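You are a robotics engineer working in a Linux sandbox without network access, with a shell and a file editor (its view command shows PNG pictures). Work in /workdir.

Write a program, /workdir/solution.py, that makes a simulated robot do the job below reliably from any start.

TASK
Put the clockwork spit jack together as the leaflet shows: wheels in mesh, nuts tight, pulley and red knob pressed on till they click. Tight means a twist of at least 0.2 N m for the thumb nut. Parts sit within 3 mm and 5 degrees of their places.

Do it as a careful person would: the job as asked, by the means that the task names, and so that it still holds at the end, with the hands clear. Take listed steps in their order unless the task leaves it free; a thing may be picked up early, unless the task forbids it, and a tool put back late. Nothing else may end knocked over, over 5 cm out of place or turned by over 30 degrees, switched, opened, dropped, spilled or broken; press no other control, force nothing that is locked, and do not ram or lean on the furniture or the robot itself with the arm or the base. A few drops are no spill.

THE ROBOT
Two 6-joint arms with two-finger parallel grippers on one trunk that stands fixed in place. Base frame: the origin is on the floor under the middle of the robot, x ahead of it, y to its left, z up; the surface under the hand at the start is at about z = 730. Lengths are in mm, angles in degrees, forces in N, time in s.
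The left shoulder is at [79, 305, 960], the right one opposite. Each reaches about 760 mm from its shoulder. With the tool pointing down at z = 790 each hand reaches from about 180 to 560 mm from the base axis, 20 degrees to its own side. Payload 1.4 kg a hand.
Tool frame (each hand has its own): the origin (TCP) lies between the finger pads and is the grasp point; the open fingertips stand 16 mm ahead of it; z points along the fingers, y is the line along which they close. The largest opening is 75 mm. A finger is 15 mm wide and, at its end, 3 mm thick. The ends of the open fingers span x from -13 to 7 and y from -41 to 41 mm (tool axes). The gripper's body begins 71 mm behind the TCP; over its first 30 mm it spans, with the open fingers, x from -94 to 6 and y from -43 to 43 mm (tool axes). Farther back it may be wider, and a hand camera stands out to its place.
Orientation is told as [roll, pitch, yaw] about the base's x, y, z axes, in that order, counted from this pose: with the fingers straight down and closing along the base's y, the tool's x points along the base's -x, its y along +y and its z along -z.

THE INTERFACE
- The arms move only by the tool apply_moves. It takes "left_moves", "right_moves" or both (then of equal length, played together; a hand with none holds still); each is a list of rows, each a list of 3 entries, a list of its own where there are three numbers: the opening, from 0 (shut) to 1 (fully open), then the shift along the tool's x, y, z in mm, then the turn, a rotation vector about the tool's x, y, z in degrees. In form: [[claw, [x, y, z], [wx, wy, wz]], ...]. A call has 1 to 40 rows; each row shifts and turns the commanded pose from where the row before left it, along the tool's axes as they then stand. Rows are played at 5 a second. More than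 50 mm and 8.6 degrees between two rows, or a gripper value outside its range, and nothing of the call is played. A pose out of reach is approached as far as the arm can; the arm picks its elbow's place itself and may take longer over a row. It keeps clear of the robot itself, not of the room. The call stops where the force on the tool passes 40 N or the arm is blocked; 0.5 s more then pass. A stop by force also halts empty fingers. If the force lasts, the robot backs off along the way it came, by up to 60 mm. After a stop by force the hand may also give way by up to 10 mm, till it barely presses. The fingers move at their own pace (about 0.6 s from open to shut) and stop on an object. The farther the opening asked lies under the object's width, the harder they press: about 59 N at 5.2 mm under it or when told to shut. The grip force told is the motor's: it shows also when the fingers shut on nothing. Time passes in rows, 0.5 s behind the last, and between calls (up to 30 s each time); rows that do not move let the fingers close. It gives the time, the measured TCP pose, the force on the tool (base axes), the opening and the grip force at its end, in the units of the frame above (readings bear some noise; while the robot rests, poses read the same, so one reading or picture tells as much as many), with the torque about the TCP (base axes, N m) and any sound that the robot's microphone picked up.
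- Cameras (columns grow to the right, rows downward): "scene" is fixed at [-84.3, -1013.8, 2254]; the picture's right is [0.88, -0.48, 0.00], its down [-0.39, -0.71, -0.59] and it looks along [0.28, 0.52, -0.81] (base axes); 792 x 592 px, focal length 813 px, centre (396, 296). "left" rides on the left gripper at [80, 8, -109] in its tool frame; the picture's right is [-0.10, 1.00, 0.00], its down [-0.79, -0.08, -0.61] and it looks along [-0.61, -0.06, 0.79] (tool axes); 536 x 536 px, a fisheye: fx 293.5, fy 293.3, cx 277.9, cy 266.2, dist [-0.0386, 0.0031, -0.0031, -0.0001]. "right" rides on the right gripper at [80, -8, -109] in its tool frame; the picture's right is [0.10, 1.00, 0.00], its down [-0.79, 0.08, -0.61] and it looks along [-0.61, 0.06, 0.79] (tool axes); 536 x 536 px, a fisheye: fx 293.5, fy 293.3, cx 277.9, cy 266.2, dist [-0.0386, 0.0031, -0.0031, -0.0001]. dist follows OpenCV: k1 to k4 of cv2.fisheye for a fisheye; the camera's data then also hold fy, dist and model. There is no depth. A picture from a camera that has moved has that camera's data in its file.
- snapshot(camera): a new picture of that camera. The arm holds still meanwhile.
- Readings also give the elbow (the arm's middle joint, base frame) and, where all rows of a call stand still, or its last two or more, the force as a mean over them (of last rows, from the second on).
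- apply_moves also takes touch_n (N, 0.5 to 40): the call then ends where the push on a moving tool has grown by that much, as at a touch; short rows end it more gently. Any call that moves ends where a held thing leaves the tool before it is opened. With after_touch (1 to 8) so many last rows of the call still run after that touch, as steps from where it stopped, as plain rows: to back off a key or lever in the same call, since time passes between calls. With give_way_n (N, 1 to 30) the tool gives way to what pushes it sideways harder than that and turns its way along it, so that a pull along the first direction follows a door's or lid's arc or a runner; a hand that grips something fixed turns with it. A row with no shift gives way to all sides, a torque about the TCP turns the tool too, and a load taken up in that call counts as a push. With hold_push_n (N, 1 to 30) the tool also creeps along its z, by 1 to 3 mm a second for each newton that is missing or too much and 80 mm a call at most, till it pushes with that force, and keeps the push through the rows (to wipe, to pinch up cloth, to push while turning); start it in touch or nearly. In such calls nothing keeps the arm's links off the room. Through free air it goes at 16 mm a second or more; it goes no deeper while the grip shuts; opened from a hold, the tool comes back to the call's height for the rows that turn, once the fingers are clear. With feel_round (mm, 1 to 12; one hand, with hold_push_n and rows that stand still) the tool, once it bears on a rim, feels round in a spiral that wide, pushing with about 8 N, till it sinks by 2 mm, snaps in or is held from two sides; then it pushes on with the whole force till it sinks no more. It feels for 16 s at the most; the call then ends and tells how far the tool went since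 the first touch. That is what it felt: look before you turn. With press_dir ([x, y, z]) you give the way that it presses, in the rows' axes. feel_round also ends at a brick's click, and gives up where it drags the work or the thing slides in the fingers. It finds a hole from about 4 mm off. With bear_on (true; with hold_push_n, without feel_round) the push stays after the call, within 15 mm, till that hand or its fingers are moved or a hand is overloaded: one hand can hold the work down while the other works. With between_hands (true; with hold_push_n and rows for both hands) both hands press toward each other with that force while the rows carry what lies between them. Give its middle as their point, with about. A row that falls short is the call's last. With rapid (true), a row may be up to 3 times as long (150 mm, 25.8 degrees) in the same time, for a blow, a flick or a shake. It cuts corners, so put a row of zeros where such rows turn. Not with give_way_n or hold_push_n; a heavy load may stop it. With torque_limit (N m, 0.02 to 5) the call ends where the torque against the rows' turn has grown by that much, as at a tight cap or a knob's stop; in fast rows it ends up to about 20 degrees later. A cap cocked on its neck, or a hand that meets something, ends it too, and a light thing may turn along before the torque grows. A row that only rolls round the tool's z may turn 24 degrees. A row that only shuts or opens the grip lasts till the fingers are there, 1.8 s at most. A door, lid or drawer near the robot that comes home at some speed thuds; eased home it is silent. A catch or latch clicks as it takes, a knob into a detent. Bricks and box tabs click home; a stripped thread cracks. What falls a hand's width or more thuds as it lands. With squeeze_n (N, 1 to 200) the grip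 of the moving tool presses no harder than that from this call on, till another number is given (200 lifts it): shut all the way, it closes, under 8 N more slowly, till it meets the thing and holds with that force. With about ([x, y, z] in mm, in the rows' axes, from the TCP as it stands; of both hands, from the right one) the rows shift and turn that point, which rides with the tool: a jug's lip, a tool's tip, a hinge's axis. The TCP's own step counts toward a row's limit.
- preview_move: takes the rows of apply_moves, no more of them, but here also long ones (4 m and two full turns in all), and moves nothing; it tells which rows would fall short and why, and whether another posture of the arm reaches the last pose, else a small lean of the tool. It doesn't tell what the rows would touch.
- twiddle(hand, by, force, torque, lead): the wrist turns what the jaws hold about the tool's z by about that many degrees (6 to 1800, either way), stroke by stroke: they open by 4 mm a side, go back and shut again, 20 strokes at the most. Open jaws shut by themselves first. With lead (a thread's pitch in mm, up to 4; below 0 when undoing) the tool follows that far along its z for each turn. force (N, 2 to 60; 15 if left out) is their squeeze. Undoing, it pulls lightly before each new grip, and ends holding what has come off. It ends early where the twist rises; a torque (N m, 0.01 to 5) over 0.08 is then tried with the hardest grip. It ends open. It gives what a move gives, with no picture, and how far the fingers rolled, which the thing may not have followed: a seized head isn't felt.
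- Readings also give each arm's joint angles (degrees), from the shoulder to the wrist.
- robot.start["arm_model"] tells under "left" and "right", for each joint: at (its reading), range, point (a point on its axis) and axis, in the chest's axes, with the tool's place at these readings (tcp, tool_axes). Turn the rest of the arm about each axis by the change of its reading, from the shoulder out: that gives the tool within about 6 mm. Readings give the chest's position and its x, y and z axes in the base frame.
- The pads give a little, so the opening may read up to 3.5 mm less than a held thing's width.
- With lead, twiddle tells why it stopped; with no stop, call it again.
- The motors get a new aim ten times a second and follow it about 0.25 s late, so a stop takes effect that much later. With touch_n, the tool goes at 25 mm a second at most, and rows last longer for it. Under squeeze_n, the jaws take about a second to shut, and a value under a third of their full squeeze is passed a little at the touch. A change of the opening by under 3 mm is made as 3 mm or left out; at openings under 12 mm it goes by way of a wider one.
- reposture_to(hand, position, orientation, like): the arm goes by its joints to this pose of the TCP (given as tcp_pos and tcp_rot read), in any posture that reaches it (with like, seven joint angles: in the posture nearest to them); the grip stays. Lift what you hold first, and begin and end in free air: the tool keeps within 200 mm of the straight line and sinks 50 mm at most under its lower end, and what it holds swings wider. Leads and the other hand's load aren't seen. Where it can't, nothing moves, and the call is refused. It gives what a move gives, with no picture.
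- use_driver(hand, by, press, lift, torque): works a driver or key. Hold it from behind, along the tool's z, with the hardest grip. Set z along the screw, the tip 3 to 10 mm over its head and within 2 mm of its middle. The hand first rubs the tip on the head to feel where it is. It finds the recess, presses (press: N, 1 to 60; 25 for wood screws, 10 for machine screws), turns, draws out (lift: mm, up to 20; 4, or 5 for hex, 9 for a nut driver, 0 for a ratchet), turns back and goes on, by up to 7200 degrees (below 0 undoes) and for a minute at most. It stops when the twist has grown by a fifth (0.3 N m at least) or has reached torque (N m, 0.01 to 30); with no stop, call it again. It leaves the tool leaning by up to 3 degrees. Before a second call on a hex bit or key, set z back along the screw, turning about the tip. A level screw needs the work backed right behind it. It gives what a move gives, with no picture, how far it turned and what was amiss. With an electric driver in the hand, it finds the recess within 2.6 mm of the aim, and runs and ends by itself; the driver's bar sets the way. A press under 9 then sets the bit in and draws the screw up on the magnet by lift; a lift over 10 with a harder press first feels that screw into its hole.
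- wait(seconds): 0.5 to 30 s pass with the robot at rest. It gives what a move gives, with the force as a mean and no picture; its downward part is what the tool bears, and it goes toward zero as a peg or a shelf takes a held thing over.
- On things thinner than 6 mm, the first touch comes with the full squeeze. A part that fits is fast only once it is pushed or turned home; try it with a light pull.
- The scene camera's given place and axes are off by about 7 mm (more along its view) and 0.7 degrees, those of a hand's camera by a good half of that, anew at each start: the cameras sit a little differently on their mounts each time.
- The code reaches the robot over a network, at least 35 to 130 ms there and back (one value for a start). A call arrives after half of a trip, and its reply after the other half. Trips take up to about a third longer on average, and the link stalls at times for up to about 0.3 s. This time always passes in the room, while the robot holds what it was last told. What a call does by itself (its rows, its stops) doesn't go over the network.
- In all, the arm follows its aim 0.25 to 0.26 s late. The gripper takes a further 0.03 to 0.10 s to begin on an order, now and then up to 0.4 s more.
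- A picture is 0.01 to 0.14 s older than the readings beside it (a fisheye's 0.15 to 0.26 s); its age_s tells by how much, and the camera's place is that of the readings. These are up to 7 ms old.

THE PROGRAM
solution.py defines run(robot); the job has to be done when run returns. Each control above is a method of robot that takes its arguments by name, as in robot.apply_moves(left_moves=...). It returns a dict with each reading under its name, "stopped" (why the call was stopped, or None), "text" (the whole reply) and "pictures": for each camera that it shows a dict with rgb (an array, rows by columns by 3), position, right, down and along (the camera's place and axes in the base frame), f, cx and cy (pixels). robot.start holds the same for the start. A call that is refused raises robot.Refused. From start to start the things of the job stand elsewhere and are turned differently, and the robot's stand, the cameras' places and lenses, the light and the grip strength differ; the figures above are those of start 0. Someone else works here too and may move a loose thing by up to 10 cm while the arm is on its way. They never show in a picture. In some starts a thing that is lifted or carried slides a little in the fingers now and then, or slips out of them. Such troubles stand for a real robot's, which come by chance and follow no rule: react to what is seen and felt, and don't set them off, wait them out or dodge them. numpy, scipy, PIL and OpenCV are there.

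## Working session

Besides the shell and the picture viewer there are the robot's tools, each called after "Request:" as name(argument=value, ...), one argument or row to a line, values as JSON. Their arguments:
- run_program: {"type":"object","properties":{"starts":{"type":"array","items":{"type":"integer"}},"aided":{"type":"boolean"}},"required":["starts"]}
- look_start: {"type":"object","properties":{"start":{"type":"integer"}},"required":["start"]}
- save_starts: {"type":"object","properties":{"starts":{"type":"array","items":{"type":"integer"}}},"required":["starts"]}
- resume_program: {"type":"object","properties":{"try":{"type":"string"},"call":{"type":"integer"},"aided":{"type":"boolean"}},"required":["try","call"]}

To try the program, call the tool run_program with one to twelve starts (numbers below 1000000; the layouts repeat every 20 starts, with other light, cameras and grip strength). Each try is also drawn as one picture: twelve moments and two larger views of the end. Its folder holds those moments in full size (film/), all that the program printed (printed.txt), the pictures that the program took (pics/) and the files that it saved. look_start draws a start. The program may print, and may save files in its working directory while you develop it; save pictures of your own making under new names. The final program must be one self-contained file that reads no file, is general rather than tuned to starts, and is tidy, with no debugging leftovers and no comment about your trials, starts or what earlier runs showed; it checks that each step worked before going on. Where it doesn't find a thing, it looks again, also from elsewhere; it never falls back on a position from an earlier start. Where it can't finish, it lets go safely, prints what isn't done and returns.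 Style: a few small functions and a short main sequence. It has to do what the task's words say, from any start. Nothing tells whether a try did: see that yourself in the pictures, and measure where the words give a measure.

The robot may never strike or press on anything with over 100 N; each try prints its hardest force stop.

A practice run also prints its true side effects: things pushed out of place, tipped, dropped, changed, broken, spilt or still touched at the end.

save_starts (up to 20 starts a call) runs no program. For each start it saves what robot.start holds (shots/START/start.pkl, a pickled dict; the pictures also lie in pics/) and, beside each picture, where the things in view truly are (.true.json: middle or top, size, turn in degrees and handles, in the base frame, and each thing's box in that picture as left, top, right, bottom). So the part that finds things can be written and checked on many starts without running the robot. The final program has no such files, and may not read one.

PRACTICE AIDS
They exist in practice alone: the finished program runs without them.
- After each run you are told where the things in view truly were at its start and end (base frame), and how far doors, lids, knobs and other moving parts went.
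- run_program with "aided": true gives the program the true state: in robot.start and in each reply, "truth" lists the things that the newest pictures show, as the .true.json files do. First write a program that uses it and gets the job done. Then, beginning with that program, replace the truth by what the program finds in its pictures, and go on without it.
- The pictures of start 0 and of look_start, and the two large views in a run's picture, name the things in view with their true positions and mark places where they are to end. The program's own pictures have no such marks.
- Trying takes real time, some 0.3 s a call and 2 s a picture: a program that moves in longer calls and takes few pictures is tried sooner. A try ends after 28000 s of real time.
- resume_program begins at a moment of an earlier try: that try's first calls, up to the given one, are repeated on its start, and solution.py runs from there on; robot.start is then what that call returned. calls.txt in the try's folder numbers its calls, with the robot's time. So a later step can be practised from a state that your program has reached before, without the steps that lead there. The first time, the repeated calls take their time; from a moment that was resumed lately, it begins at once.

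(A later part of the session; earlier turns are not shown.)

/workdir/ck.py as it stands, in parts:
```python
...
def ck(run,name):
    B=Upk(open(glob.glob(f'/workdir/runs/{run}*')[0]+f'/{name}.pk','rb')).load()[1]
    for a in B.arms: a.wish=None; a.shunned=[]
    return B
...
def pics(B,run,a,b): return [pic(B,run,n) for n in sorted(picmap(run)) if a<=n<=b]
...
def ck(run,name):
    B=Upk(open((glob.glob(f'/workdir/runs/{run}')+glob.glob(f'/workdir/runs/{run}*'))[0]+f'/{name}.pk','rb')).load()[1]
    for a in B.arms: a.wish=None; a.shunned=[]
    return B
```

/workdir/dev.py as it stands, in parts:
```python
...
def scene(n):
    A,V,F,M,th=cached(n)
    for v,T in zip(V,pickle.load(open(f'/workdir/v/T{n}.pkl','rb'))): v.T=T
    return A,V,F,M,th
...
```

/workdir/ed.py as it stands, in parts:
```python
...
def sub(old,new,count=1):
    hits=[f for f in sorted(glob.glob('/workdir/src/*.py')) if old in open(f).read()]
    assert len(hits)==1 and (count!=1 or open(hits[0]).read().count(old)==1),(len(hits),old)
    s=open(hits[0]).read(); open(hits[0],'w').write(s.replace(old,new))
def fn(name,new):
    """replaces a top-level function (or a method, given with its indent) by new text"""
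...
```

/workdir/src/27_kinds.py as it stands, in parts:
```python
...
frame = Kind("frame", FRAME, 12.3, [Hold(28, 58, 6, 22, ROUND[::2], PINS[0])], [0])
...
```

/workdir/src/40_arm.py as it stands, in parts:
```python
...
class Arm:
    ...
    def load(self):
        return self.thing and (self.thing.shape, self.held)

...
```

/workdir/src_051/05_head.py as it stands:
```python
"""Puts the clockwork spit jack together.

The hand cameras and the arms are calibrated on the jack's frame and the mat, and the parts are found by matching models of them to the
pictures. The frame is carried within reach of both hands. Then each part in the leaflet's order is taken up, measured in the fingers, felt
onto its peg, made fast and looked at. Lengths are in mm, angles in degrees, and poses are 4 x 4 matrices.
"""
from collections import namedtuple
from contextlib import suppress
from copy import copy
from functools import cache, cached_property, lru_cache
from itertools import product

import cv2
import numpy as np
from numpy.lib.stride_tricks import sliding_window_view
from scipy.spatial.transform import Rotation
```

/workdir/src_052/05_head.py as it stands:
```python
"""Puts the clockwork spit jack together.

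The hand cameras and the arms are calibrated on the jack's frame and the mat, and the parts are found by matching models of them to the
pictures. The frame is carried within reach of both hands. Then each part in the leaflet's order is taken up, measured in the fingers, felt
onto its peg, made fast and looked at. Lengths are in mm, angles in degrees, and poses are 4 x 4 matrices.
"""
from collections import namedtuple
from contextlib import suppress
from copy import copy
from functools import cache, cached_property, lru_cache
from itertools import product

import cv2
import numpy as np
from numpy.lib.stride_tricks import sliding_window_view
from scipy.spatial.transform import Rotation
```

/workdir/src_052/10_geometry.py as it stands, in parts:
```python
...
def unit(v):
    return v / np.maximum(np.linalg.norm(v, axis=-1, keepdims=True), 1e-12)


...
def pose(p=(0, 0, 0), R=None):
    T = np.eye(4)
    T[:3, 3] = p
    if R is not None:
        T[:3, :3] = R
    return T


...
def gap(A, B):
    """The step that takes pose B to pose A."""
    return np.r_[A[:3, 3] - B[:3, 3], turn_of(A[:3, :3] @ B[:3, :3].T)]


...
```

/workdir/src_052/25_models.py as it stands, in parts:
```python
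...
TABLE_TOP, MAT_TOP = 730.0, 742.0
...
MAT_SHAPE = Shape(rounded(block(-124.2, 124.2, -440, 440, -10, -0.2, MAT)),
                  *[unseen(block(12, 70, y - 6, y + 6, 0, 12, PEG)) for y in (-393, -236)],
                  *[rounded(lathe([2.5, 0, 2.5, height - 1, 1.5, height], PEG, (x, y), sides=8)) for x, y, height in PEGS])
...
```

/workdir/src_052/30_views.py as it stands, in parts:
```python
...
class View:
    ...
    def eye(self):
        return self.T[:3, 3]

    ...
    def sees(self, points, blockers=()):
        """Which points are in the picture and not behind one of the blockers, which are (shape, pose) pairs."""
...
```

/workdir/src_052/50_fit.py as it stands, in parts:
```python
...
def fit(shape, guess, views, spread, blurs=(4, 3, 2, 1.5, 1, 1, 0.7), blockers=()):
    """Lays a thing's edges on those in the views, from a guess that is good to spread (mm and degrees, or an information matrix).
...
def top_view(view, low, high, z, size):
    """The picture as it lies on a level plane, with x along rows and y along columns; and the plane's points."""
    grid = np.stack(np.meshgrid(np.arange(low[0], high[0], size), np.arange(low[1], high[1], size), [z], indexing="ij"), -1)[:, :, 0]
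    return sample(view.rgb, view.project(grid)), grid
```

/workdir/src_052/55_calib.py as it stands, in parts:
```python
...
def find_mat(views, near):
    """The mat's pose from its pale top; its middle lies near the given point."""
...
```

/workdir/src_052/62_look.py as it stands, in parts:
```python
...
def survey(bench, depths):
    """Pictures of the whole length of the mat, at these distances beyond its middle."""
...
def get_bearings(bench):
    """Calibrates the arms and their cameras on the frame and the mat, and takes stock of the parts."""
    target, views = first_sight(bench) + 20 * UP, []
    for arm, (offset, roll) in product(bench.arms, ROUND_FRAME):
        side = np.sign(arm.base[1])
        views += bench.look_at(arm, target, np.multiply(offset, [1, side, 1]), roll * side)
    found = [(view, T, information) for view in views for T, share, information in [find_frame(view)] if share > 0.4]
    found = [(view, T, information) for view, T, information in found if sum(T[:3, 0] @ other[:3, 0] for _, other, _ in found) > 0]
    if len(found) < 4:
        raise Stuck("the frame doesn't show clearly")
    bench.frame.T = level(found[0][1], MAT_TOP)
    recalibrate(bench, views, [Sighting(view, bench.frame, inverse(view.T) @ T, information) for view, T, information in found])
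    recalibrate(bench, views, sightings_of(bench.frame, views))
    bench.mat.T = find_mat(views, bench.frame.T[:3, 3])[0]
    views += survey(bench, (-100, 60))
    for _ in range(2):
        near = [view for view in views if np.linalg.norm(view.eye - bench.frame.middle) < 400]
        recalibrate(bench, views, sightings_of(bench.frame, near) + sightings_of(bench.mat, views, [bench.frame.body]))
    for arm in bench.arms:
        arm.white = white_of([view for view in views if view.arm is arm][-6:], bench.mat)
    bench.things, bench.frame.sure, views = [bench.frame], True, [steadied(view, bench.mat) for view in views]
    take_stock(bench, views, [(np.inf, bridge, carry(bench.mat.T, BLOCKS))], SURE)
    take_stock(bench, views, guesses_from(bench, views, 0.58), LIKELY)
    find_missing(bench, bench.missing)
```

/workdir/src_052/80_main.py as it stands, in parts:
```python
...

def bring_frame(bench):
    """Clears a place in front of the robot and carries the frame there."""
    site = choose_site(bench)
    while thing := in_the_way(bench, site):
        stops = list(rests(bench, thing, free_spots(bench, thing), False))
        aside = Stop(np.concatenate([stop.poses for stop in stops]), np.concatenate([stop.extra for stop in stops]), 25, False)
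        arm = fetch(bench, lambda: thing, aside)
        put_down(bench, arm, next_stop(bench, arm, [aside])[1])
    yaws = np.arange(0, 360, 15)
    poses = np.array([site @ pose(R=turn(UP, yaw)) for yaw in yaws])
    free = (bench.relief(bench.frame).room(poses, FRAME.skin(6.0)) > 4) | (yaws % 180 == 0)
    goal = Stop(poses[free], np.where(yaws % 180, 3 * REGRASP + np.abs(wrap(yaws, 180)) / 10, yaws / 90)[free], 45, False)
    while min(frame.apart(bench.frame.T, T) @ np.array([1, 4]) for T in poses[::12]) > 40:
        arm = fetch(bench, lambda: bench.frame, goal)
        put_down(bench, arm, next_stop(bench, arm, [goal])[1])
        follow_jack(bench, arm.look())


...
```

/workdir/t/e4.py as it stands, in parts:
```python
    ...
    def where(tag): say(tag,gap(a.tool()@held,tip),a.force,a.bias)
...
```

```bash
cd /workdir && cat src/55_calib.py; grep -n "MAT" src/25_models.py src/05_head.py src/60_bench.py | head -40
```

```text
# ---------------------------------------------------------------- calibration

FAULT_SPREAD = np.array([1.0, 0.8, 0.8, 2.5, 2.0, 2.5, 3.0, 3.0, 4.5, 0.45, 0.45, 0.45])
WOBBLE = np.array([0.5, 0.5, 0.5, 0.08, 0.08, 0.08])    # of a calibrated camera's pose
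Sighting = namedtuple("Sighting", "view thing seen information")    # seen is the thing's pose in the camera's axes


def find_mount(arm, views):
    """Finds the camera's place on its mount from the fingers, which the views show at several openings."""
    trust, best = np.diag(FAULT_SPREAD[6:] ** -2), (0, None, None)
    for offset in [np.zeros(3), *np.eye(3) * 5, *np.eye(3) * -5]:
        T = pose(offset)
        for blur in (4, 3, 2, 1.5, 1, 0.7):
            pulls = []
            for view in views:
                view.T, view.masks = arm.lens, []
                pulls.append(view.pull(fingers(round(view.width)), T, [(PALM, T)], blur))
            H, g, found, _ = (sum(x) for x in zip(*pulls))
            A = lever(arm.lens[:3, 3])
            T = nudged(T, np.linalg.solve(H / 4 + A.T @ trust @ A, g / 4 - A.T @ trust @ A @ gap(T, np.eye(4))))
        best = max(best, (found, gap(inverse(T) @ arm.lens, arm.lens), np.linalg.inv(A).T @ H @ np.linalg.inv(A) / 4), key=lambda b: b[0])
    arm.fault[6:], arm.mount_seen = best[1], best[1:]


def find_frame(view):
    """The frame's pose from its black plate, with no guess to start from; and how well it fits."""
    picture, grid = top_view(view, (150, -520), (860, 520), MAT_TOP + PLATE, 3.0)
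    shown = view.sees(grid.reshape(-1, 3)).reshape(grid.shape[:2])
    dark = (picture.max(2) < 0.42 * np.percentile(picture.max(2)[shown], 85)) & shown
    dark = cv2.morphologyEx(dark.astype(np.uint8), cv2.MORPH_CLOSE, np.ones((3, 3)))
    dark = cv2.morphologyEx(dark, cv2.MORPH_OPEN, cv2.getStructuringElement(cv2.MORPH_ELLIPSE, (7, 7)))
    best = (None, 0.0, None)
    for contour in cv2.findContours(dark, cv2.RETR_EXTERNAL, cv2.CHAIN_APPROX_SIMPLE)[0]:
        box = cv2.boxPoints(cv2.minAreaRect(contour))[:, ::-1] * 3.0 + grid[0, 0, :2]
        short, long = sorted(np.diff(box[:3], axis=0), key=np.linalg.norm)
        if 170 < np.linalg.norm(long) < 270 and 85 < np.linalg.norm(short) < 155:
            for yaw in heading(long) + np.array([0, 180]):
                guess = pose([*box.mean(0), MAT_TOP], turn(UP, yaw))
                tried = fit(FRAME, guess, [view], np.array([20, 20, 20, 4, 4, 6]), (6, 5, 4, 3, 3, 2, 2, 1.5, 1, 1, 0.7))
                best = max(best, tried, key=lambda b: b[1])
    return best


def calibrate(arms, sightings):
    """Finds each arm's fault, and where the sighted things stand; they are taken to be level."""
    things, size = list(dict.fromkeys(s.thing for s in sightings)), len(FAULT_SPREAD)
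    for step_number in range(6):
        H = np.diag(np.r_[np.tile(FAULT_SPREAD ** -2, len(arms)), np.full(3 * len(things), 0.01)])
        g, misses = -H @ np.r_[np.concatenate([arm.fault for arm in arms]), np.zeros(3 * len(things))], []
        for k, arm in enumerate(arms):
            camera = slice(size * k + 6, size * k + 12)
            H[camera, camera] += arm.mount_seen[1]
            g[camera] += arm.mount_seen[1] @ (arm.mount_seen[0] - arm.fault[6:12])
        for view, thing, seen, information in sightings:
            arm, k = view.arm, size * arms.index(view.arm)
            arm.own(view, view.q, view.width)
            A, J = lever(thing.T[:3, 3] - view.eye), np.zeros((6, len(g)))
            tool, J[:, k:k + 6] = arm.rates(view.q + arm.bend(view.q), thing.T[:3, 3])
            J[:, k + 6:k + 12] = A @ np.kron(np.eye(2), tool[:3, :3])
            J[[0, 1, 5], size * len(arms) + 3 * things.index(thing) + np.arange(3)] = -1
            weight = np.linalg.inv(np.linalg.inv(information + 1e-4 * np.eye(6)) + A * WOBBLE ** 2 @ A.T)
            miss = gap(thing.T, view.T @ seen)
            misses.append(miss @ weight @ miss)
            weight /= 1 + misses[-1] / max(15, 2 * np.median(misses)) if step_number else 1
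            H, g = H + J.T @ weight @ J, g + J.T @ weight @ miss
        steps = np.split(np.linalg.solve(H, g), [size * len(arms)])
        for arm, step in zip(arms, steps[0].reshape(-1, size)):
            arm.fault = arm.fault + step
        for thing, (x, y, yaw) in zip(things, steps[1].reshape(-1, 3)):
            thing.T = nudged(thing.T, np.array([x, y, 0, 0, 0, yaw]))


def sightings_of(thing, views, blockers=()):
    """Where each of the views that show a thing well has it."""
    fits = [(view, *fit(thing.shape, thing.T, [view], np.array([3, 3, 3, 1, 1, 1]), (3, 2, 1.5, 1, 0.7, 0.7), blockers)) for view in views]
    return [Sighting(view, thing, inverse(view.T) @ T, information) for view, T, score, information in fits if score > 0.4]


def find_mat(views, near):
    """The mat's pose from its pale top; its middle lies near the given point."""
    votes = 0
    for view in views:
        picture, grid = top_view(view, (250, -700), (850, 700), MAT_TOP, 5.0)
        shown = view.sees(grid.reshape(-1, 3)).reshape(grid.shape[:2])
        paleness = picture[..., 2] / (picture[..., 0] + 20.0)
        wood, pale = np.percentile(paleness[shown], [25, 85])
        votes = votes + shown * np.sign(paleness - (wood + pale) / 2) * (picture.max(2) > 70)
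    inner, outer = (cv2.boxFilter(np.sign(votes), -1, size, normalize=False) for size in ((177, 49), (183, 55)))
    T = pose(grid.reshape(-1, 3)[np.where(np.linalg.norm(grid - near, axis=2) < 150, 4 * inner - 3 * outer, -np.inf).argmax()])
    return fit(MAT_SHAPE, T, views, np.array([10, 10, 0.01, 0.01, 0.01, 2]), (8, 6, 5, 4, 3, 2, 2, 1.5))


def steadied(view, mat):
    """The view, placed as the mat and its pegs have it."""
    T = fit(mat.shape, mat.T, [view], trust_about(mat.T, view.T, 1.5 * WOBBLE), (4, 3, 2, 1.5, 1))[0]
    view.T = mat.T @ inverse(T) @ view.T
    return view
src/25_models.py:3:BRASS, STEEL, BLACK, BLUE, COPPER, BRONZE, BEECH, RED, MAT, WOOD, FINGER, PEG = range(12)    # stuffs
src/25_models.py:4:TABLE_TOP, MAT_TOP = 730.0, 742.0
src/25_models.py:18:MAT_SHAPE = Shape(rounded(block(-124.2, 124.2, -440, 440, -10, -0.2, MAT)),
src/25_models.py:22:                       for front, z in ((160, 0), (250, 300))], MAT))
src/25_models.py:23:UNSEEN = Shape(block(250, 700, -700, 700, TABLE_TOP, 840, MAT))    # the room that things may take before they are found
src/60_bench.py:106:        self.mat, self.frame = Thing(MAT_SHAPE, pose([490, 0, MAT_TOP])), Thing(FRAME, None, frame)
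src/60_bench.py:133:        outside = (np.abs(carry(inverse(self.mat.T), point)[:2]) - MAT_SHAPE.corners.max(0)[:2]).max()
src/60_bench.py:134:        return [MAT_TOP] * int(outside < 20) + [TABLE_TOP] * int(outside > -30)
```

```bash
cd /workdir && cat > _t.py <<'E'
from ck import *
B=ck('055_start67','bring_frame')
print(B.mat.T, B.frame.T)
V=pics(B,'055_start67',18,60)
print(len(V))
votes=0; tiles=[]
for view in V:
    picture, grid = top_view(view, (250, -700), (850, 700), MAT_TOP, 5.0)
    shown = view.sees(grid.reshape(-1, 3)).reshape(grid.shape[:2])
    paleness = picture[..., 2] / (picture[..., 0] + 20.0)
    wood, pale = np.percentile(paleness[shown], [25, 85])
    print(view.arm.side, round(wood,2), round(pale,2))
    v=shown * np.sign(paleness - (wood + pale) / 2) * (picture.max(2) > 70)
    votes = votes + v
    tiles.append(np.hstack([picture.astype(np.uint8)*shown[...,None], np.repeat((127+127*v).astype(np.uint8)[...,None],3,2)]))
tiles.append(np.hstack([np.repeat((127+10*votes).astype(np.uint8)[...,None],3,2),np.repeat((127+127*np.sign(votes)).astype(np.uint8)[...,None],3,2)]))
while len(tiles)%2: tiles.append(tiles[-1]*0)
im=np.vstack([np.hstack(tiles[i:i+2]) for i in range(0,len(tiles),2)])
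cv2.imwrite('v/m.png',im[...,::-1])
print(find_mat(V,B.frame.T[:3,3])[:2])
E
export OMP_NUM_THREADS=1 OPENBLAS_NUM_THREADS=1; python3 _t.py; sed -n 14,26p src/25_models.py
```

```text
[[   1.      0.02   -0.    576.88]
 [  -0.02    1.      0.   -221.93]
 [   0.     -0.      1.    742.  ]
 [   0.      0.      0.      1.  ]] [[  0.06  -1.     0.   633.78]
 [  1.     0.06   0.   -82.85]
 [  0.     0.     1.   742.  ]
 [  0.     0.     0.     1.  ]]
12
left 0.6 0.93
left 0.59 0.93
left 0.58 0.93
left 0.5 0.93
left 0.59 0.93
left 0.54 0.93
right 0.45 0.82
right 0.43 0.79
right 0.41 0.79
right 0.51 0.92
right 0.42 0.79
right 0.48 0.89
(array([[   1.  ,    0.02,   -0.  ,  576.4 ],
       [  -0.02,    1.  ,    0.  , -221.92],
       [   0.  ,   -0.  ,    1.  ,  742.  ],
       [   0.  ,    0.  ,    0.  ,    1.  ]]), np.float64(0.49400118903842954))
PEGS = [(-97.7, -267.1, 6), (-97.7, -208.5, 6), (-97.7, -151, 6), (-29.4, -321.6, 9.5), (-96.7, 159.7, 7), (-96.7, 217.7, 7),
        (-96.7, 279.9, 13), (-96.7, 335.4, 13), (-96.7, 390.5, 13), (-34.5, 418.6, 13), (-29.4, 354.7, 13), (-24.4, 272.2, 13),
        (-4.4, 180, 13)]
BLOCKS = (40.6, -324.3, 12)    # where the bridge lies on its two blocks
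MAT_SHAPE = Shape(rounded(block(-124.2, 124.2, -440, 440, -10, -0.2, MAT)),
                  *[unseen(block(12, 70, y - 6, y + 6, 0, 12, PEG)) for y in (-393, -236)],
                  *[rounded(lathe([2.5, 0, 2.5, height - 1, 1.5, height], PEG, (x, y), sides=8)) for x, y, height in PEGS])
LEAFLET = Shape(stack([[[x, y, z] for x, y in [(front, -500), (300, -500), (300, 500), (front, 500)]]
                       for front, z in ((160, 0), (250, 300))], MAT))
UNSEEN = Shape(block(250, 700, -700, 700, TABLE_TOP, 840, MAT))    # the room that things may take before they are found
PLATFORM = Shape(block(140, 164, -440, 440, 800, 895, BLACK))    # the front of the robot's own
DECK = PLATE + 56 + 4.9    # height of the bridge's top
PAWL_PIN, BELL_POST = (-80.1, -8.1), (44.5, 0.0)
```

View /workdir/v/m.png

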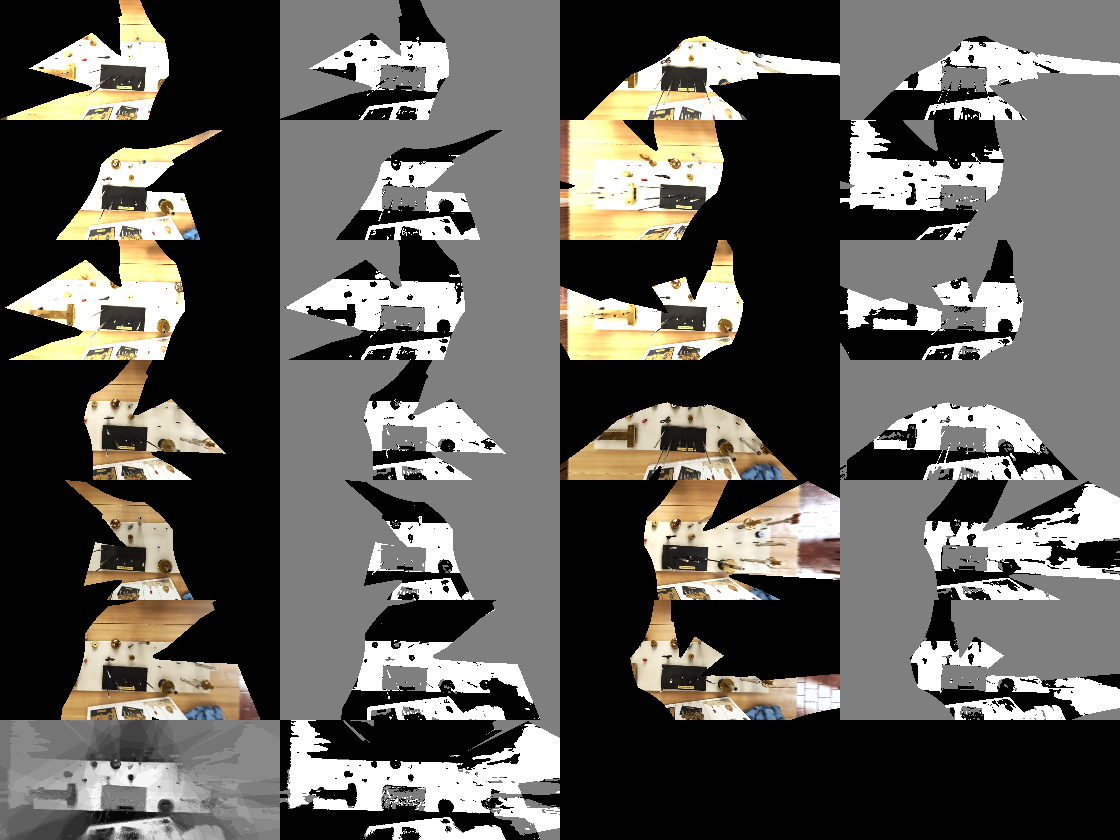

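```bash
cd /workdir && ls -d runs/*/bring_frame.pk | wc -l; ls runs/*/bring_frame.pk | cut -d/ -f2 | tr '\n' ' '; sed -n 1,140p src/30_views.py; cat src/50_fit.py; python3 - <<'E'
import json,glob
for s in range(20):
    f=glob.glob(f'/workdir/shots/{s}/**/*scene.true.json',recursive=True)
    if not f: continue
    d=json.load(open(f[0])); d=d if isinstance(d,list) else d.get('things',d)
    g={t['name']:t.get('middle') for t in d}
    print(s,[round(a-b) for a,b in zip(g['jack frame'],g['brass bridge'])] if 'brass bridge' in g else g.keys())
E
```

```text
86
029_start13 031_start0 031_start1 031_start13 031_start17 031_start6 031_start9 032_start0 032_start2 032_start3 032_start4 032_start5 032_start8 034_start10 034_start11 034_start12 034_start15 034_start4 034_start7 038_start4 040_start11 040_start14 040_start16 040_start18 040_start4 040_start7 042_start0 042_start2 042_start3 042_start5 042_start8 042_start9 043_start24 043_start27 043_start31 043_start34 043_start38 043_start39 045_start21 045_start26 045_start30 045_start32 045_start33 045_start51 046_start23 046_start25 046_start35 046_start36 046_start37 046_start46 047_start20 047_start22 047_start28 047_start29 047_start44 047_start54 049_start40 049_start42 049_start43 049_start47 049_start58 049_start59 050_start41 050_start45 050_start49 050_start66 050_start71 050_start74 051_start48 051_start50 051_start52 051_start53 051_start61 051_start91 052_start55 052_start56 052_start57 052_start60 052_start62 052_start63 055_start64 055_start65 055_start67 055_start69 055_start76 055_start80 # ---------------------------------------------------------------- pictures

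LENS_CIRCLE, BORDER = 300, 4    # pixels: the radius of what the lens covers, and a margin along its rim


class View:
    """A fisheye picture with the pose T of its camera; masks are the things that ride with the camera."""

    def __init__(self, picture):
        self.rgb, self.dist = picture["rgb"], picture["dist"]
        self.focal, self.centre = np.array([picture["f"], picture["fy"]]), np.array([picture["cx"], picture["cy"]])
        axes = np.array([picture["right"], picture["down"], picture["along"]]).T
        self.T = pose(picture["position"], Rotation.from_matrix(axes).as_matrix())
        self.arm, self.q, self.width, self.masks = None, None, None, []

    @property
    @lru_cache(14)
    def slopes(self):
        return slopes_of(self.rgb)

    def tints(self):
        """Redness, yellowness, brightness and grain at each pixel, all as logarithms."""
        red, green, blue = cv2.split(np.log(cv2.GaussianBlur(self.rgb.astype(np.float32), (0, 0), 0.8) + 8))
        grain = cv2.GaussianBlur(np.log(np.sqrt(np.linalg.norm(self.slopes, axis=2)) + 1), (0, 0), 1.5)
        return np.dstack([red - green - 0.38 * (green - blue), green - blue, (red + green + blue) / 3, grain])

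    @property
    def eye(self):
        return self.T[:3, 3]

    def stretch(self, angle):
        return np.polyval([*self.dist[::-1], 1], angle * angle)

    def project(self, points):
        v = (points - self.eye) @ self.T[:3, :3]
        side = np.maximum(np.hypot(v[..., 0], v[..., 1]), 1e-9)
        angle = np.minimum(np.arctan2(side, v[..., 2]), 1.5)
        return v[..., :2] * (angle * self.stretch(angle) / side)[..., None] * self.focal + self.centre

    def rays(self, pixels):
        flat = (pixels - self.centre) / self.focal
        angle = bent = np.maximum(np.linalg.norm(flat, axis=-1, keepdims=True), 1e-9)
        for _ in range(5):
            angle = bent / self.stretch(angle)
        return np.concatenate([flat * np.sin(angle) / bent, np.cos(angle)], -1) @ self.T[:3, :3].T

    def inside(self, pixels):
        ok = ((pixels > BORDER) & (pixels < np.array(self.rgb.shape[1::-1]) - BORDER)).all(-1)
        return ok & (np.linalg.norm(pixels - self.centre, axis=-1) < LENS_CIRCLE - BORDER)

    def sees(self, points, blockers=()):
        """Which points are in the picture and not behind one of the blockers, which are (shape, pose) pairs."""
        ok = self.inside(self.project(points))
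        far = np.linalg.norm(points - self.eye, axis=1)
        rays = (points - self.eye) / far[:, None]
        for shape, T in [(s, self.T @ M) for s, M in self.masks] + list(blockers):
            ok[ok] = shape.cast(T, self.eye, rays[ok])[0] > far[ok] - 0.8
        return ok

    def trace(self, shape, T, blockers=(), spacing=3.0):
        """Points on the visible edges of a thing, their pixels, the normals there, and the pixels moved per mm."""
        size = np.linalg.norm(carry(T, shape.middle) - self.eye) / self.focal[0]
        points, along = shape.outline(T, self.eye, spacing * size)
        ok = self.sees(points, [(shape, T), *blockers])
        points, along = points[ok], along[ok]
        pixels = self.project(points)
        rates = self.project(points + 0.01 * np.eye(3)[:, None]) * 100 - pixels * 100
        normals = unit(np.einsum("kni,nk->ni", rates, along))[:, ::-1] * [1, -1]
        return points, pixels, normals, np.einsum("kni,ni->nk", rates, normals)

    def edges_near(self, pixels, normals, reach):
        """Along each normal: the offsets in pixels of like-turned edges, and how clear they are (0 to 1)."""
        steps = np.arange(-reach - 1, reach + 2.0)
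        slopes = sample(self.slopes, pixels[:, None] + normals[:, None] * steps[:, None])
        twice = np.c_[normals[:, 0] ** 2 - normals[:, 1] ** 2, 2 * normals[:, 0] * normals[:, 1]]
        across = np.sqrt(np.maximum(2 * np.einsum("nsi,ni->ns", slopes, twice) - np.linalg.norm(slopes, axis=2), 0))
        before, here, after = across[:, :-2], across[:, 1:-1], across[:, 2:]
        peak = (here > before) & (here >= after)
        shift = 0.5 * (before - after) / np.minimum(before + after - 2 * here, -1e-6)
        return steps[1:-1] + np.where(peak, shift, 0), np.where(peak, here ** 2 / (here ** 2 + 4.0 ** 2), 0)

    def pull(self, shape, T, blockers, blur):
        """Normal equations for the step that lays a thing's edges on the picture's, and how many found one."""
        points, pixels, normals, rates = self.trace(shape, T, blockers)
        if len(points) < 4:
            return np.zeros((6, 6)), np.zeros(6), 0.0, 0
        offsets, clear = self.edges_near(pixels, normals, int(3 * blur + 1))
        odds = clear * np.exp(-0.5 * (offsets / blur) ** 2)
        weight = odds.sum(1) / (odds.sum(1) + 0.25)
        miss = (odds * offsets).sum(1) / (odds.sum(1) + 1e-9)
        J = np.c_[rates, np.radians(np.cross(points - T[:3, 3], rates))]
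        scaled = J.T * weight / (2 * blur) ** 2
        return scaled @ J, scaled @ miss, odds.max(1).sum(), len(points)


def slopes_of(rgb):
    """Squared colour slope at each pixel, as a vector at twice the slope's angle."""
    soft = cv2.GaussianBlur(rgb.astype(np.float32), (0, 0), 0.6)
    gx, gy = (cv2.Scharr(soft, -1, *way, scale=1 / 32) for way in ((1, 0), (0, 1)))
    return np.dstack([(gx * gx - gy * gy).mean(2), 2 * (gx * gy).mean(2)])


def sample(image, pixels):
    return cv2.remap(image, pixels.astype(np.float32), None, cv2.INTER_LINEAR, borderMode=cv2.BORDER_REPLICATE)
# ---------------------------------------------------------------- fitting

def fit(shape, guess, views, spread, blurs=(4, 3, 2, 1.5, 1, 1, 0.7), blockers=()):
    """Lays a thing's edges on those in the views, from a guess that is good to spread (mm and degrees, or an information matrix).

    Gives the pose, the share of its edges that were found, and the information on the pose."""
    T, trust = guess, np.diag(1 / np.square(spread)) if np.ndim(spread) == 1 else spread
    for blur in blurs:
        H, g, found, count = (sum(x) for x in zip(*[v.pull(shape, T, blockers, blur) for v in views]))
        T = nudged(T, np.linalg.solve(H + trust, g + trust @ gap(guess, T)))
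    return T, found / max(count, 20), H


def trust_about(T, about, spread):
    """The information on a pose T whose doubts are given at another pose, in the axes of that one."""
    A = np.kron(np.eye(2), about[:3, :3].T) @ lever(about[:3, 3] - T[:3, 3])
    return A.T / np.square(spread) @ A


def top_view(view, low, high, z, size):
    """The picture as it lies on a level plane, with x along rows and y along columns; and the plane's points."""
    grid = np.stack(np.meshgrid(np.arange(low[0], high[0], size), np.arange(low[1], high[1], size), [z], indexing="ij"), -1)[:, :, 0]
    return sample(view.rgb, view.project(grid)), gridTraceback (most recent call last):
  File "<stdin>", line 7, in <module>
TypeError: 'NoneType' object is not iterable
```

```bash
cd /workdir && cat > _t.py <<'E'
from ck import *
import time
def find2(views, near, steep=1.7, pull=0.5):
    votes = 0
    for view in views:
        picture, grid = top_view(view, (250, -700), (850, 700), MAT_TOP, 5.0)
        shown = view.sees(grid.reshape(-1, 3)).reshape(grid.shape[:2])
        paleness = picture[..., 2] / (picture[..., 0] + 20.0)
        wood, pale = np.percentile(paleness[shown], [25, 85])
        ok = np.linalg.norm(grid - view.eye, axis=2) < steep * (view.eye[2] - MAT_TOP)
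        votes = votes + shown * ok * np.sign(paleness - (wood + pale) / 2) * (picture.max(2) > 70)
    inner, outer = (cv2.boxFilter(np.sign(votes), -1, size, normalize=False) for size in ((177, 49), (183, 55)))
    d=np.linalg.norm(grid - near, axis=2)
    S=np.where(d < 150, 4 * inner - 3 * outer - pull*d, -np.inf)
    T = pose(grid.reshape(-1, 3)[S.argmax()])
    far=np.abs(grid[...,1]-T[1,3])>25
    return T, S.max()-S[far].max(), votes
runs=sorted(d.split('/')[-2] for d in glob.glob('/workdir/runs/0[45]*/bring_frame.pk'))
runs=[r for r in runs if r>='046'][::-1][int(sys.argv[1])::2]
for r in runs:
    try: B=ck(r,'bring_frame'); n=int([l for l in open(f'runs/{r}/log.txt') if '## found' in l][0][1:].split(']')[0]); V=pics(B,r,16,n)
    except Exception as e: print(r,'skip',repr(e)[:80]); continue
    near=B.frame.T[:3,3]; a=find2(V[:-24],near); b=find2(V,near)
    np.savez_compressed(f'v/votes_{r}.npz',a=a[2],b=b[2])
    print(r,len(V),'frame-mat',(near-B.mat.T[:3,3])[:2].round(),'first',(a[0]-B.mat.T)[:2,3].round(),round(a[1]),'second',(b[0]-B.mat.T)[:2,3].round(),round(b[1]),flush=True)
E
export OMP_NUM_THREADS=1 OPENBLAS_NUM_THREADS=1; (python3 _t.py 0 > v/m0.txt 2>&1 & python3 _t.py 1 > v/m1.txt 2>&1; wait); cat v/m0.txt v/m1.txt
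```

```text
055_start80 36 frame-mat [13.  2.] first [ 0. -2.] 12 second [ 0. -2.] 1035
055_start69 36 frame-mat [12.  2.] first [-3.  0.] 9 second [2. 0.] 1163
055_start65 36 frame-mat [13.  1.] first [-0.  1.] 10 second [-0.  1.] 816
052_start63 36 frame-mat [12.  2.] first [ -1. -53.] 34 second [-1. -3.] 1127
052_start60 36 frame-mat [13.  2.] first [ 0. -2.] 86 second [0. 3.] 1114
052_start56 36 frame-mat [10. 15.] first [-3. 13.] 9 second [ 2. -2.] 935
051_start91 36 frame-mat [13.  1.] first [-0.  2.] 10 second [-0.  2.] 1126
051_start53 36 frame-mat [12.  2.] first [ 2. -0.] 10 second [ 2. -0.] 837
051_start50 36 frame-mat [13.  1.] first [1. 3.] 9 second [1. 3.] 1093
050_start74 36 frame-mat [13.  2.] first [1. 3.] 9 second [1. 3.] 940
050_start66 36 frame-mat [16. -8.] first [  1. -11.] 8 second [ 1. -1.] 1152
050_start45 36 frame-mat [13.  1.] first [-0.  1.] 10 second [-0.  1.] 757
049_start59 36 frame-mat [13.  2.] first [1. 3.] 10 second [1. 3.] 1120
049_start47 36 frame-mat [54.  7.] first [0. 9.] 3 second [ 0. -1.] 1131
049_start42 36 frame-mat [12.  2.] first [-2.  2.] 9 second [-2. -3.] 1148
047_start54 36 frame-mat [13.  2.] first [0. 2.] 10 second [ 0. -3.] 955
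047_start29 36 frame-mat [12.  2.] first [2. 1.] 11 second [2. 1.] 1101
047_start22 36 frame-mat [12.  1.] first [-2.  3.] 9 second [-2. -2.] 1170
046_start46 36 frame-mat [16. -8.] first [  1. -10.] 9 second [ 1. -0.] 1073
046_start36 36 frame-mat [10. 15.] first [  -3. -132.] 27 second [ 2. -2.] 958
046_start25 36 frame-mat [12.  1.] first [-1.  1.] 10 second [-1. -4.] 687
055_start76 36 frame-mat [10. 15.] first [-3. 13.] 9 second [-3. -2.] 1023
055_start67 35 frame-mat [ 57. 139.] first [ -2. 137.] 3 second [ -2. 132.] 1075
055_start64 36 frame-mat [13.  1.] first [2. 1.] 11 second [2. 1.] 1246
052_start62 36 frame-mat [12.  2.] first [-2.  2.] 9 second [-2. -3.] 1051
052_start57 35 frame-mat [12.  2.] first [-1.  4.] 9 second [-1. -1.] 1109
052_start55 36 frame-mat [ 21. -18.] first [ -3. -18.] 7 second [-3.  2.] 916
051_start61 35 frame-mat [32. 19.] first [-1. 18.] 6 second [-1. -2.] 1025
051_start52 36 frame-mat [12.  1.] first [-2. -6.] 47 second [-2. -1.] 976
051_start48 36 frame-mat [13.  2.] first [ -3. 102.] 55 second [-3. -3.] 1053
050_start71 36 frame-mat [13.  2.] first [0. 1.] 10 second [0. 1.] 1082
050_start49 36 frame-mat [12.  2.] first [-3.  1.] 9 second [2. 1.] 1163
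050_start41 36 frame-mat [31. 19.] first [-1. 19.] 6 second [-1. -1.] 995
049_start58 36 frame-mat [13.  2.] first [-2.  4.] 8 second [ 3. -1.] 1063
049_start43 36 frame-mat [13.  2.] first [ -1. 117.] 44 second [-1.  2.] 1106
049_start40 36 frame-mat [13.  2.] first [ 0. -1.] 33 second [ 0. -1.] 1016
047_start44 36 frame-mat [13.  2.] first [2. 2.] 11 second [-3.  2.] 1241
047_start28 36 frame-mat [13.  2.] first [  2. 101.] 28 second [2. 1.] 980
047_start20 36 frame-mat [13.  2.] first [ 1. -2.] 12 second [1. 3.] 1092
046_start37 35 frame-mat [12.  2.] first [-1.  3.] 9 second [-1. -2.] 1009
046_start35 36 frame-mat [ 21. -18.] first [ -3. -18.] 7 second [-3.  2.] 1053
046_start23 36 frame-mat [12.  2.] first [-1. -3.] 3 second [-1.  2.] 1004
```

```bash
cd /workdir && cat ed.py && cat > _e.py <<'E'
from ed import *
fn('find_mat','''def find_mat(views, near):
    """The mat's pose from its pale top, which only steep sights tell from glaring wood; its middle lies near the given point."""
    votes = 0
    for view in views:
        picture, grid = top_view(view, (250, -700), (850, 700), MAT_TOP, 5.0)
        shown = view.sees(grid.reshape(-1, 3)).reshape(grid.shape[:2])
        paleness = picture[..., 2] / (picture[..., 0] + 20.0)
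        wood, pale = np.percentile(paleness[shown], [25, 85])
        steep = unit(view.eye - grid)[..., 2] > 0.59
        votes = votes + (shown & steep & (picture.max(2) > 70)) * np.sign(paleness - (wood + pale) / 2)
    inner, outer = (cv2.boxFilter(np.sign(votes), -1, size, normalize=False) for size in ((177, 49), (183, 55)))
    T = pose(grid.reshape(-1, 3)[(4 * inner - 3 * outer - 4 * np.linalg.norm(grid - near, axis=2)).argmax()])
    return fit(MAT_SHAPE, T, views, np.array([10, 10, 0.01, 0.01, 0.01, 2]), (8, 6, 5, 4, 3, 2, 2, 1.5))[0]
''')
sub('''    bench.mat.T = find_mat(views, bench.frame.T[:3, 3])[0]
    views += survey(bench, (-100, 60))
''','''    bench.mat.T = find_mat(views, bench.frame.T[:3, 3])
    views += survey(bench, (-100, 60))
    bench.mat.T = find_mat(views, bench.frame.T[:3, 3])
''')
E
python3 _e.py && grep -n "def unit" -A4 src/10_geometry.py && cat > _t.py <<'E'
from ck import *
runs=sorted(d.split('/')[-2] for d in glob.glob('/workdir/runs/0[45]*/bring_frame.pk'))
runs=[r for r in runs if r>='046'][::-1][int(sys.argv[1])::2]
for r in runs:
    try: B=ck(r,'bring_frame'); n=int([l for l in open(f'runs/{r}/log.txt') if '## found' in l][0][1:].split(']')[0]); V=pics(B,r,16,n)
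    except Exception as e: print(r,'skip',repr(e)[:80]); continue
    near=B.frame.T[:3,3]; a=find_mat(V[:-24],near); b=find_mat(V,near); c=find_mat(V,near+[0,100,0])
    print(r,len(V),'first',gap(a,B.mat.T)[[0,1,5]].round(1),'second',gap(b,B.mat.T)[[0,1,5]].round(1),gap(c,B.mat.T)[[0,1,5]].round(1),flush=True)
E
export OMP_NUM_THREADS=1 OPENBLAS_NUM_THREADS=1; (python3 _t.py 0 > v/m0.txt 2>&1 & python3 _t.py 1 > v/m1.txt 2>&1; wait); cat v/m0.txt v/m1.txt
```

```text
import glob
def sub(old,new,count=1):
    hits=[f for f in sorted(glob.glob('/workdir/src/*.py')) if old in open(f).read()]
    assert len(hits)==1 and (count!=1 or open(hits[0]).read().count(old)==1),(len(hits),old)
    s=open(hits[0]).read(); open(hits[0],'w').write(s.replace(old,new))
def fn(name,new):
    """replaces a top-level function (or a method, given with its indent) by new text"""
    import re
    ind=name[:len(name)-len(name.lstrip())]; name=name.strip()
    pat=re.compile(rf'^{ind}def {name}\(.*?(?=^\s{{0,{len(ind)}}}[^\s]|\Z)' if 0 else rf'^{ind}def {name}\([^\n]*\n(?:{ind}    [^\n]*\n|\n(?={ind}    ))*',re.M)
    hits=[f for f in sorted(glob.glob('/workdir/src/*.py')) if pat.search(open(f).read())]
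    assert len(hits)==1,(name,hits)
    s=open(hits[0]).read(); assert len(pat.findall(s))==1,name
    open(hits[0],'w').write(pat.sub(lambda m:(new.strip('\n')+'\n') if new else '',s))
6:def unit(v):
7-    return v / np.maximum(np.linalg.norm(v, axis=-1, keepdims=True), 1e-12)
8-
9-
10-def turn(axis, degrees=1.0):
055_start80 36 first [0.6 1.3 0. ] second [ 0.1 -0.2 -0.1] [ 0.1 -0.2 -0.1]
055_start69 36 first [ 0.  -0.6 -0. ] second [ 0.1 -1.1 -0. ] [ 0.1 -1.1 -0. ]
055_start65 36 first [-0.4  1.5 -0. ] second [-0.3 -0.4 -0.1] [-0.3 -0.4 -0.1]
052_start63 36 first [-0.4 -0.1 -0. ] second [-0.1 -0.7  0. ] [-0.1 -0.7  0. ]
052_start60 36 first [ 0.6  1.3 -0. ] second [0.2 0.2 0. ] [0.2 0.2 0. ]
052_start56 36 first [-0.1 -0.2  0.1] second [ 0.1 -1.   0.1] [ 0.1 -1.   0.1]
051_start91 36 first [0.1 0.5 0.1] second [-0.  -0.6  0. ] [-0.  -0.6  0. ]
051_start53 36 first [-1.   0.5 -0. ] second [-0.1 -0.9 -0. ] [-0.1 -0.9 -0. ]
051_start50 36 first [ 0.7  1.4 -0.1] second [ 0.2  0.5 -0. ] [ 0.2  0.5 -0. ]
050_start74 36 first [ 1.5 -0.1 -0.1] second [ 0.9 -0.1  0. ] [ 0.9 -0.1  0. ]
050_start66 36 first [ 0.6 -0.6 -0. ] second [ 0.3 -0.3  0.1] [ 0.3 -0.3  0.1]
050_start45 36 first [ 0.4  1.5 -0.1] second [0.4 0.  0. ] [0.4 0.  0. ]
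049_start59 36 first [-0.5 -0.2  0. ] second [-0.5 -0.7 -0. ] [-0.5 -0.7 -0. ]
049_start47 36 first [-0.3 -0.   0.1] second [-0.  -1.1  0. ] [-0.  -1.1  0. ]
049_start42 36 first [-0.8  0.3  0. ] second [-0.3 -1.1  0. ] [-0.3 -1.1  0. ]
047_start54 36 first [-0.1 -0.4  0.2] second [ 0.  -1.5  0.1] [ 0.  -1.5  0.1]
047_start29 36 first [ 0.  -0.5 -0.1] second [ 0.2 -0.8 -0. ] [ 0.2 -0.8 -0. ]
047_start22 36 first [-0.9  0.7  0.1] second [-0.4 -1.2 -0. ] [-0.4 -1.2 -0. ]
046_start46 36 first [-0.  -0.6 -0.1] second [-0.  -1.6 -0. ] [-0.  -1.6 -0. ]
046_start36 36 first [ 0.9 -0.8  0. ] second [ 0.6 -0.5  0.1] [ 0.6 -0.5  0.1]
046_start25 36 first [-0.6  0.5  0. ] second [-0.4 -1.6 -0. ] [-0.4 -1.5 -0. ]
055_start76 36 first [ 0.1  0.5 -0. ] second [ 0. -1. -0.] [ 0. -1. -0.]
055_start67 35 first [  2.6 131.1  -0. ] second [  2.8 130.4   0.1] [  2.8 130.4   0.1]
055_start64 36 first [ 1.2  0.6 -0.1] second [0.8 0.5 0.1] [0.8 0.5 0.1]
052_start62 36 first [-1.1  0.9 -0. ] second [-0.4 -0.8 -0. ] [-0.4 -0.8 -0. ]
052_start57 35 first [ 0.2  0.7 -0. ] second [ 0.1  0.1 -0. ] [ 0.1  0.1 -0. ]
052_start55 36 first [-1.2  1.4  0.1] second [-0.4 -0.3 -0.1] [-0.4 -0.3 -0.1]
051_start61 35 first [-0.4  0.9 -0.1] second [-0.1  0.1 -0. ] [-0.1  0.1 -0. ]
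051_start52 36 first [-0.2  0.9 -0.1] second [ 0.2 -0.2  0. ] [ 0.2 -0.2  0. ]
051_start48 36 first [-1.   1.3  0.2] second [-0.9 -1.2  0. ] [-0.9 -1.2  0. ]
050_start71 36 first [-0.4  0.7  0.2] second [-0.2 -1.4  0. ] [-0.2 -1.4  0. ]
050_start49 36 first [ 0.1 -0.2 -0.1] second [ 0.1 -0.4 -0. ] [ 0.1 -0.4 -0. ]
050_start41 36 first [ 0.  -0.3 -0.1] second [ 0.3 -0.5  0. ] [ 0.3 -0.5  0. ]
049_start58 36 first [0.1 0.6 0.2] second [-0.1 -0.6  0.1] [-0.1 -0.6  0.1]
049_start43 36 first [-0.7  0.8 -0.1] second [-0.3  0.3 -0. ] [-0.3  0.3 -0. ]
049_start40 36 first [ 0.5  0.9 -0. ] second [ 0.3 -0.3  0. ] [ 0.3 -0.3  0. ]
047_start44 36 first [ 0.3 -0.   0.1] second [ 0.1 -1.3  0. ] [ 0.1 -1.3  0. ]
047_start28 36 first [-0.1  1.9  0. ] second [-0.3 -0.2 -0.1] [-0.3 -0.2 -0.1]
047_start20 36 first [0.7 0.5 0.1] second [ 0.4 -0.3  0.1] [ 0.4 -0.3  0.1]
046_start37 35 first [-0.1 -0.5 -0. ] second [-0.1 -1.3 -0. ] [-0.1 -1.3 -0. ]
046_start35 36 first [-0.8 -0.6 -0.1] second [-0.1  0.2 -0. ] [-0.1  0.2 -0. ]
046_start23 36 first [-0.3  0.3 -0. ] second [-0.1  0.1  0. ] [-0.1  0.1  0. ]
```

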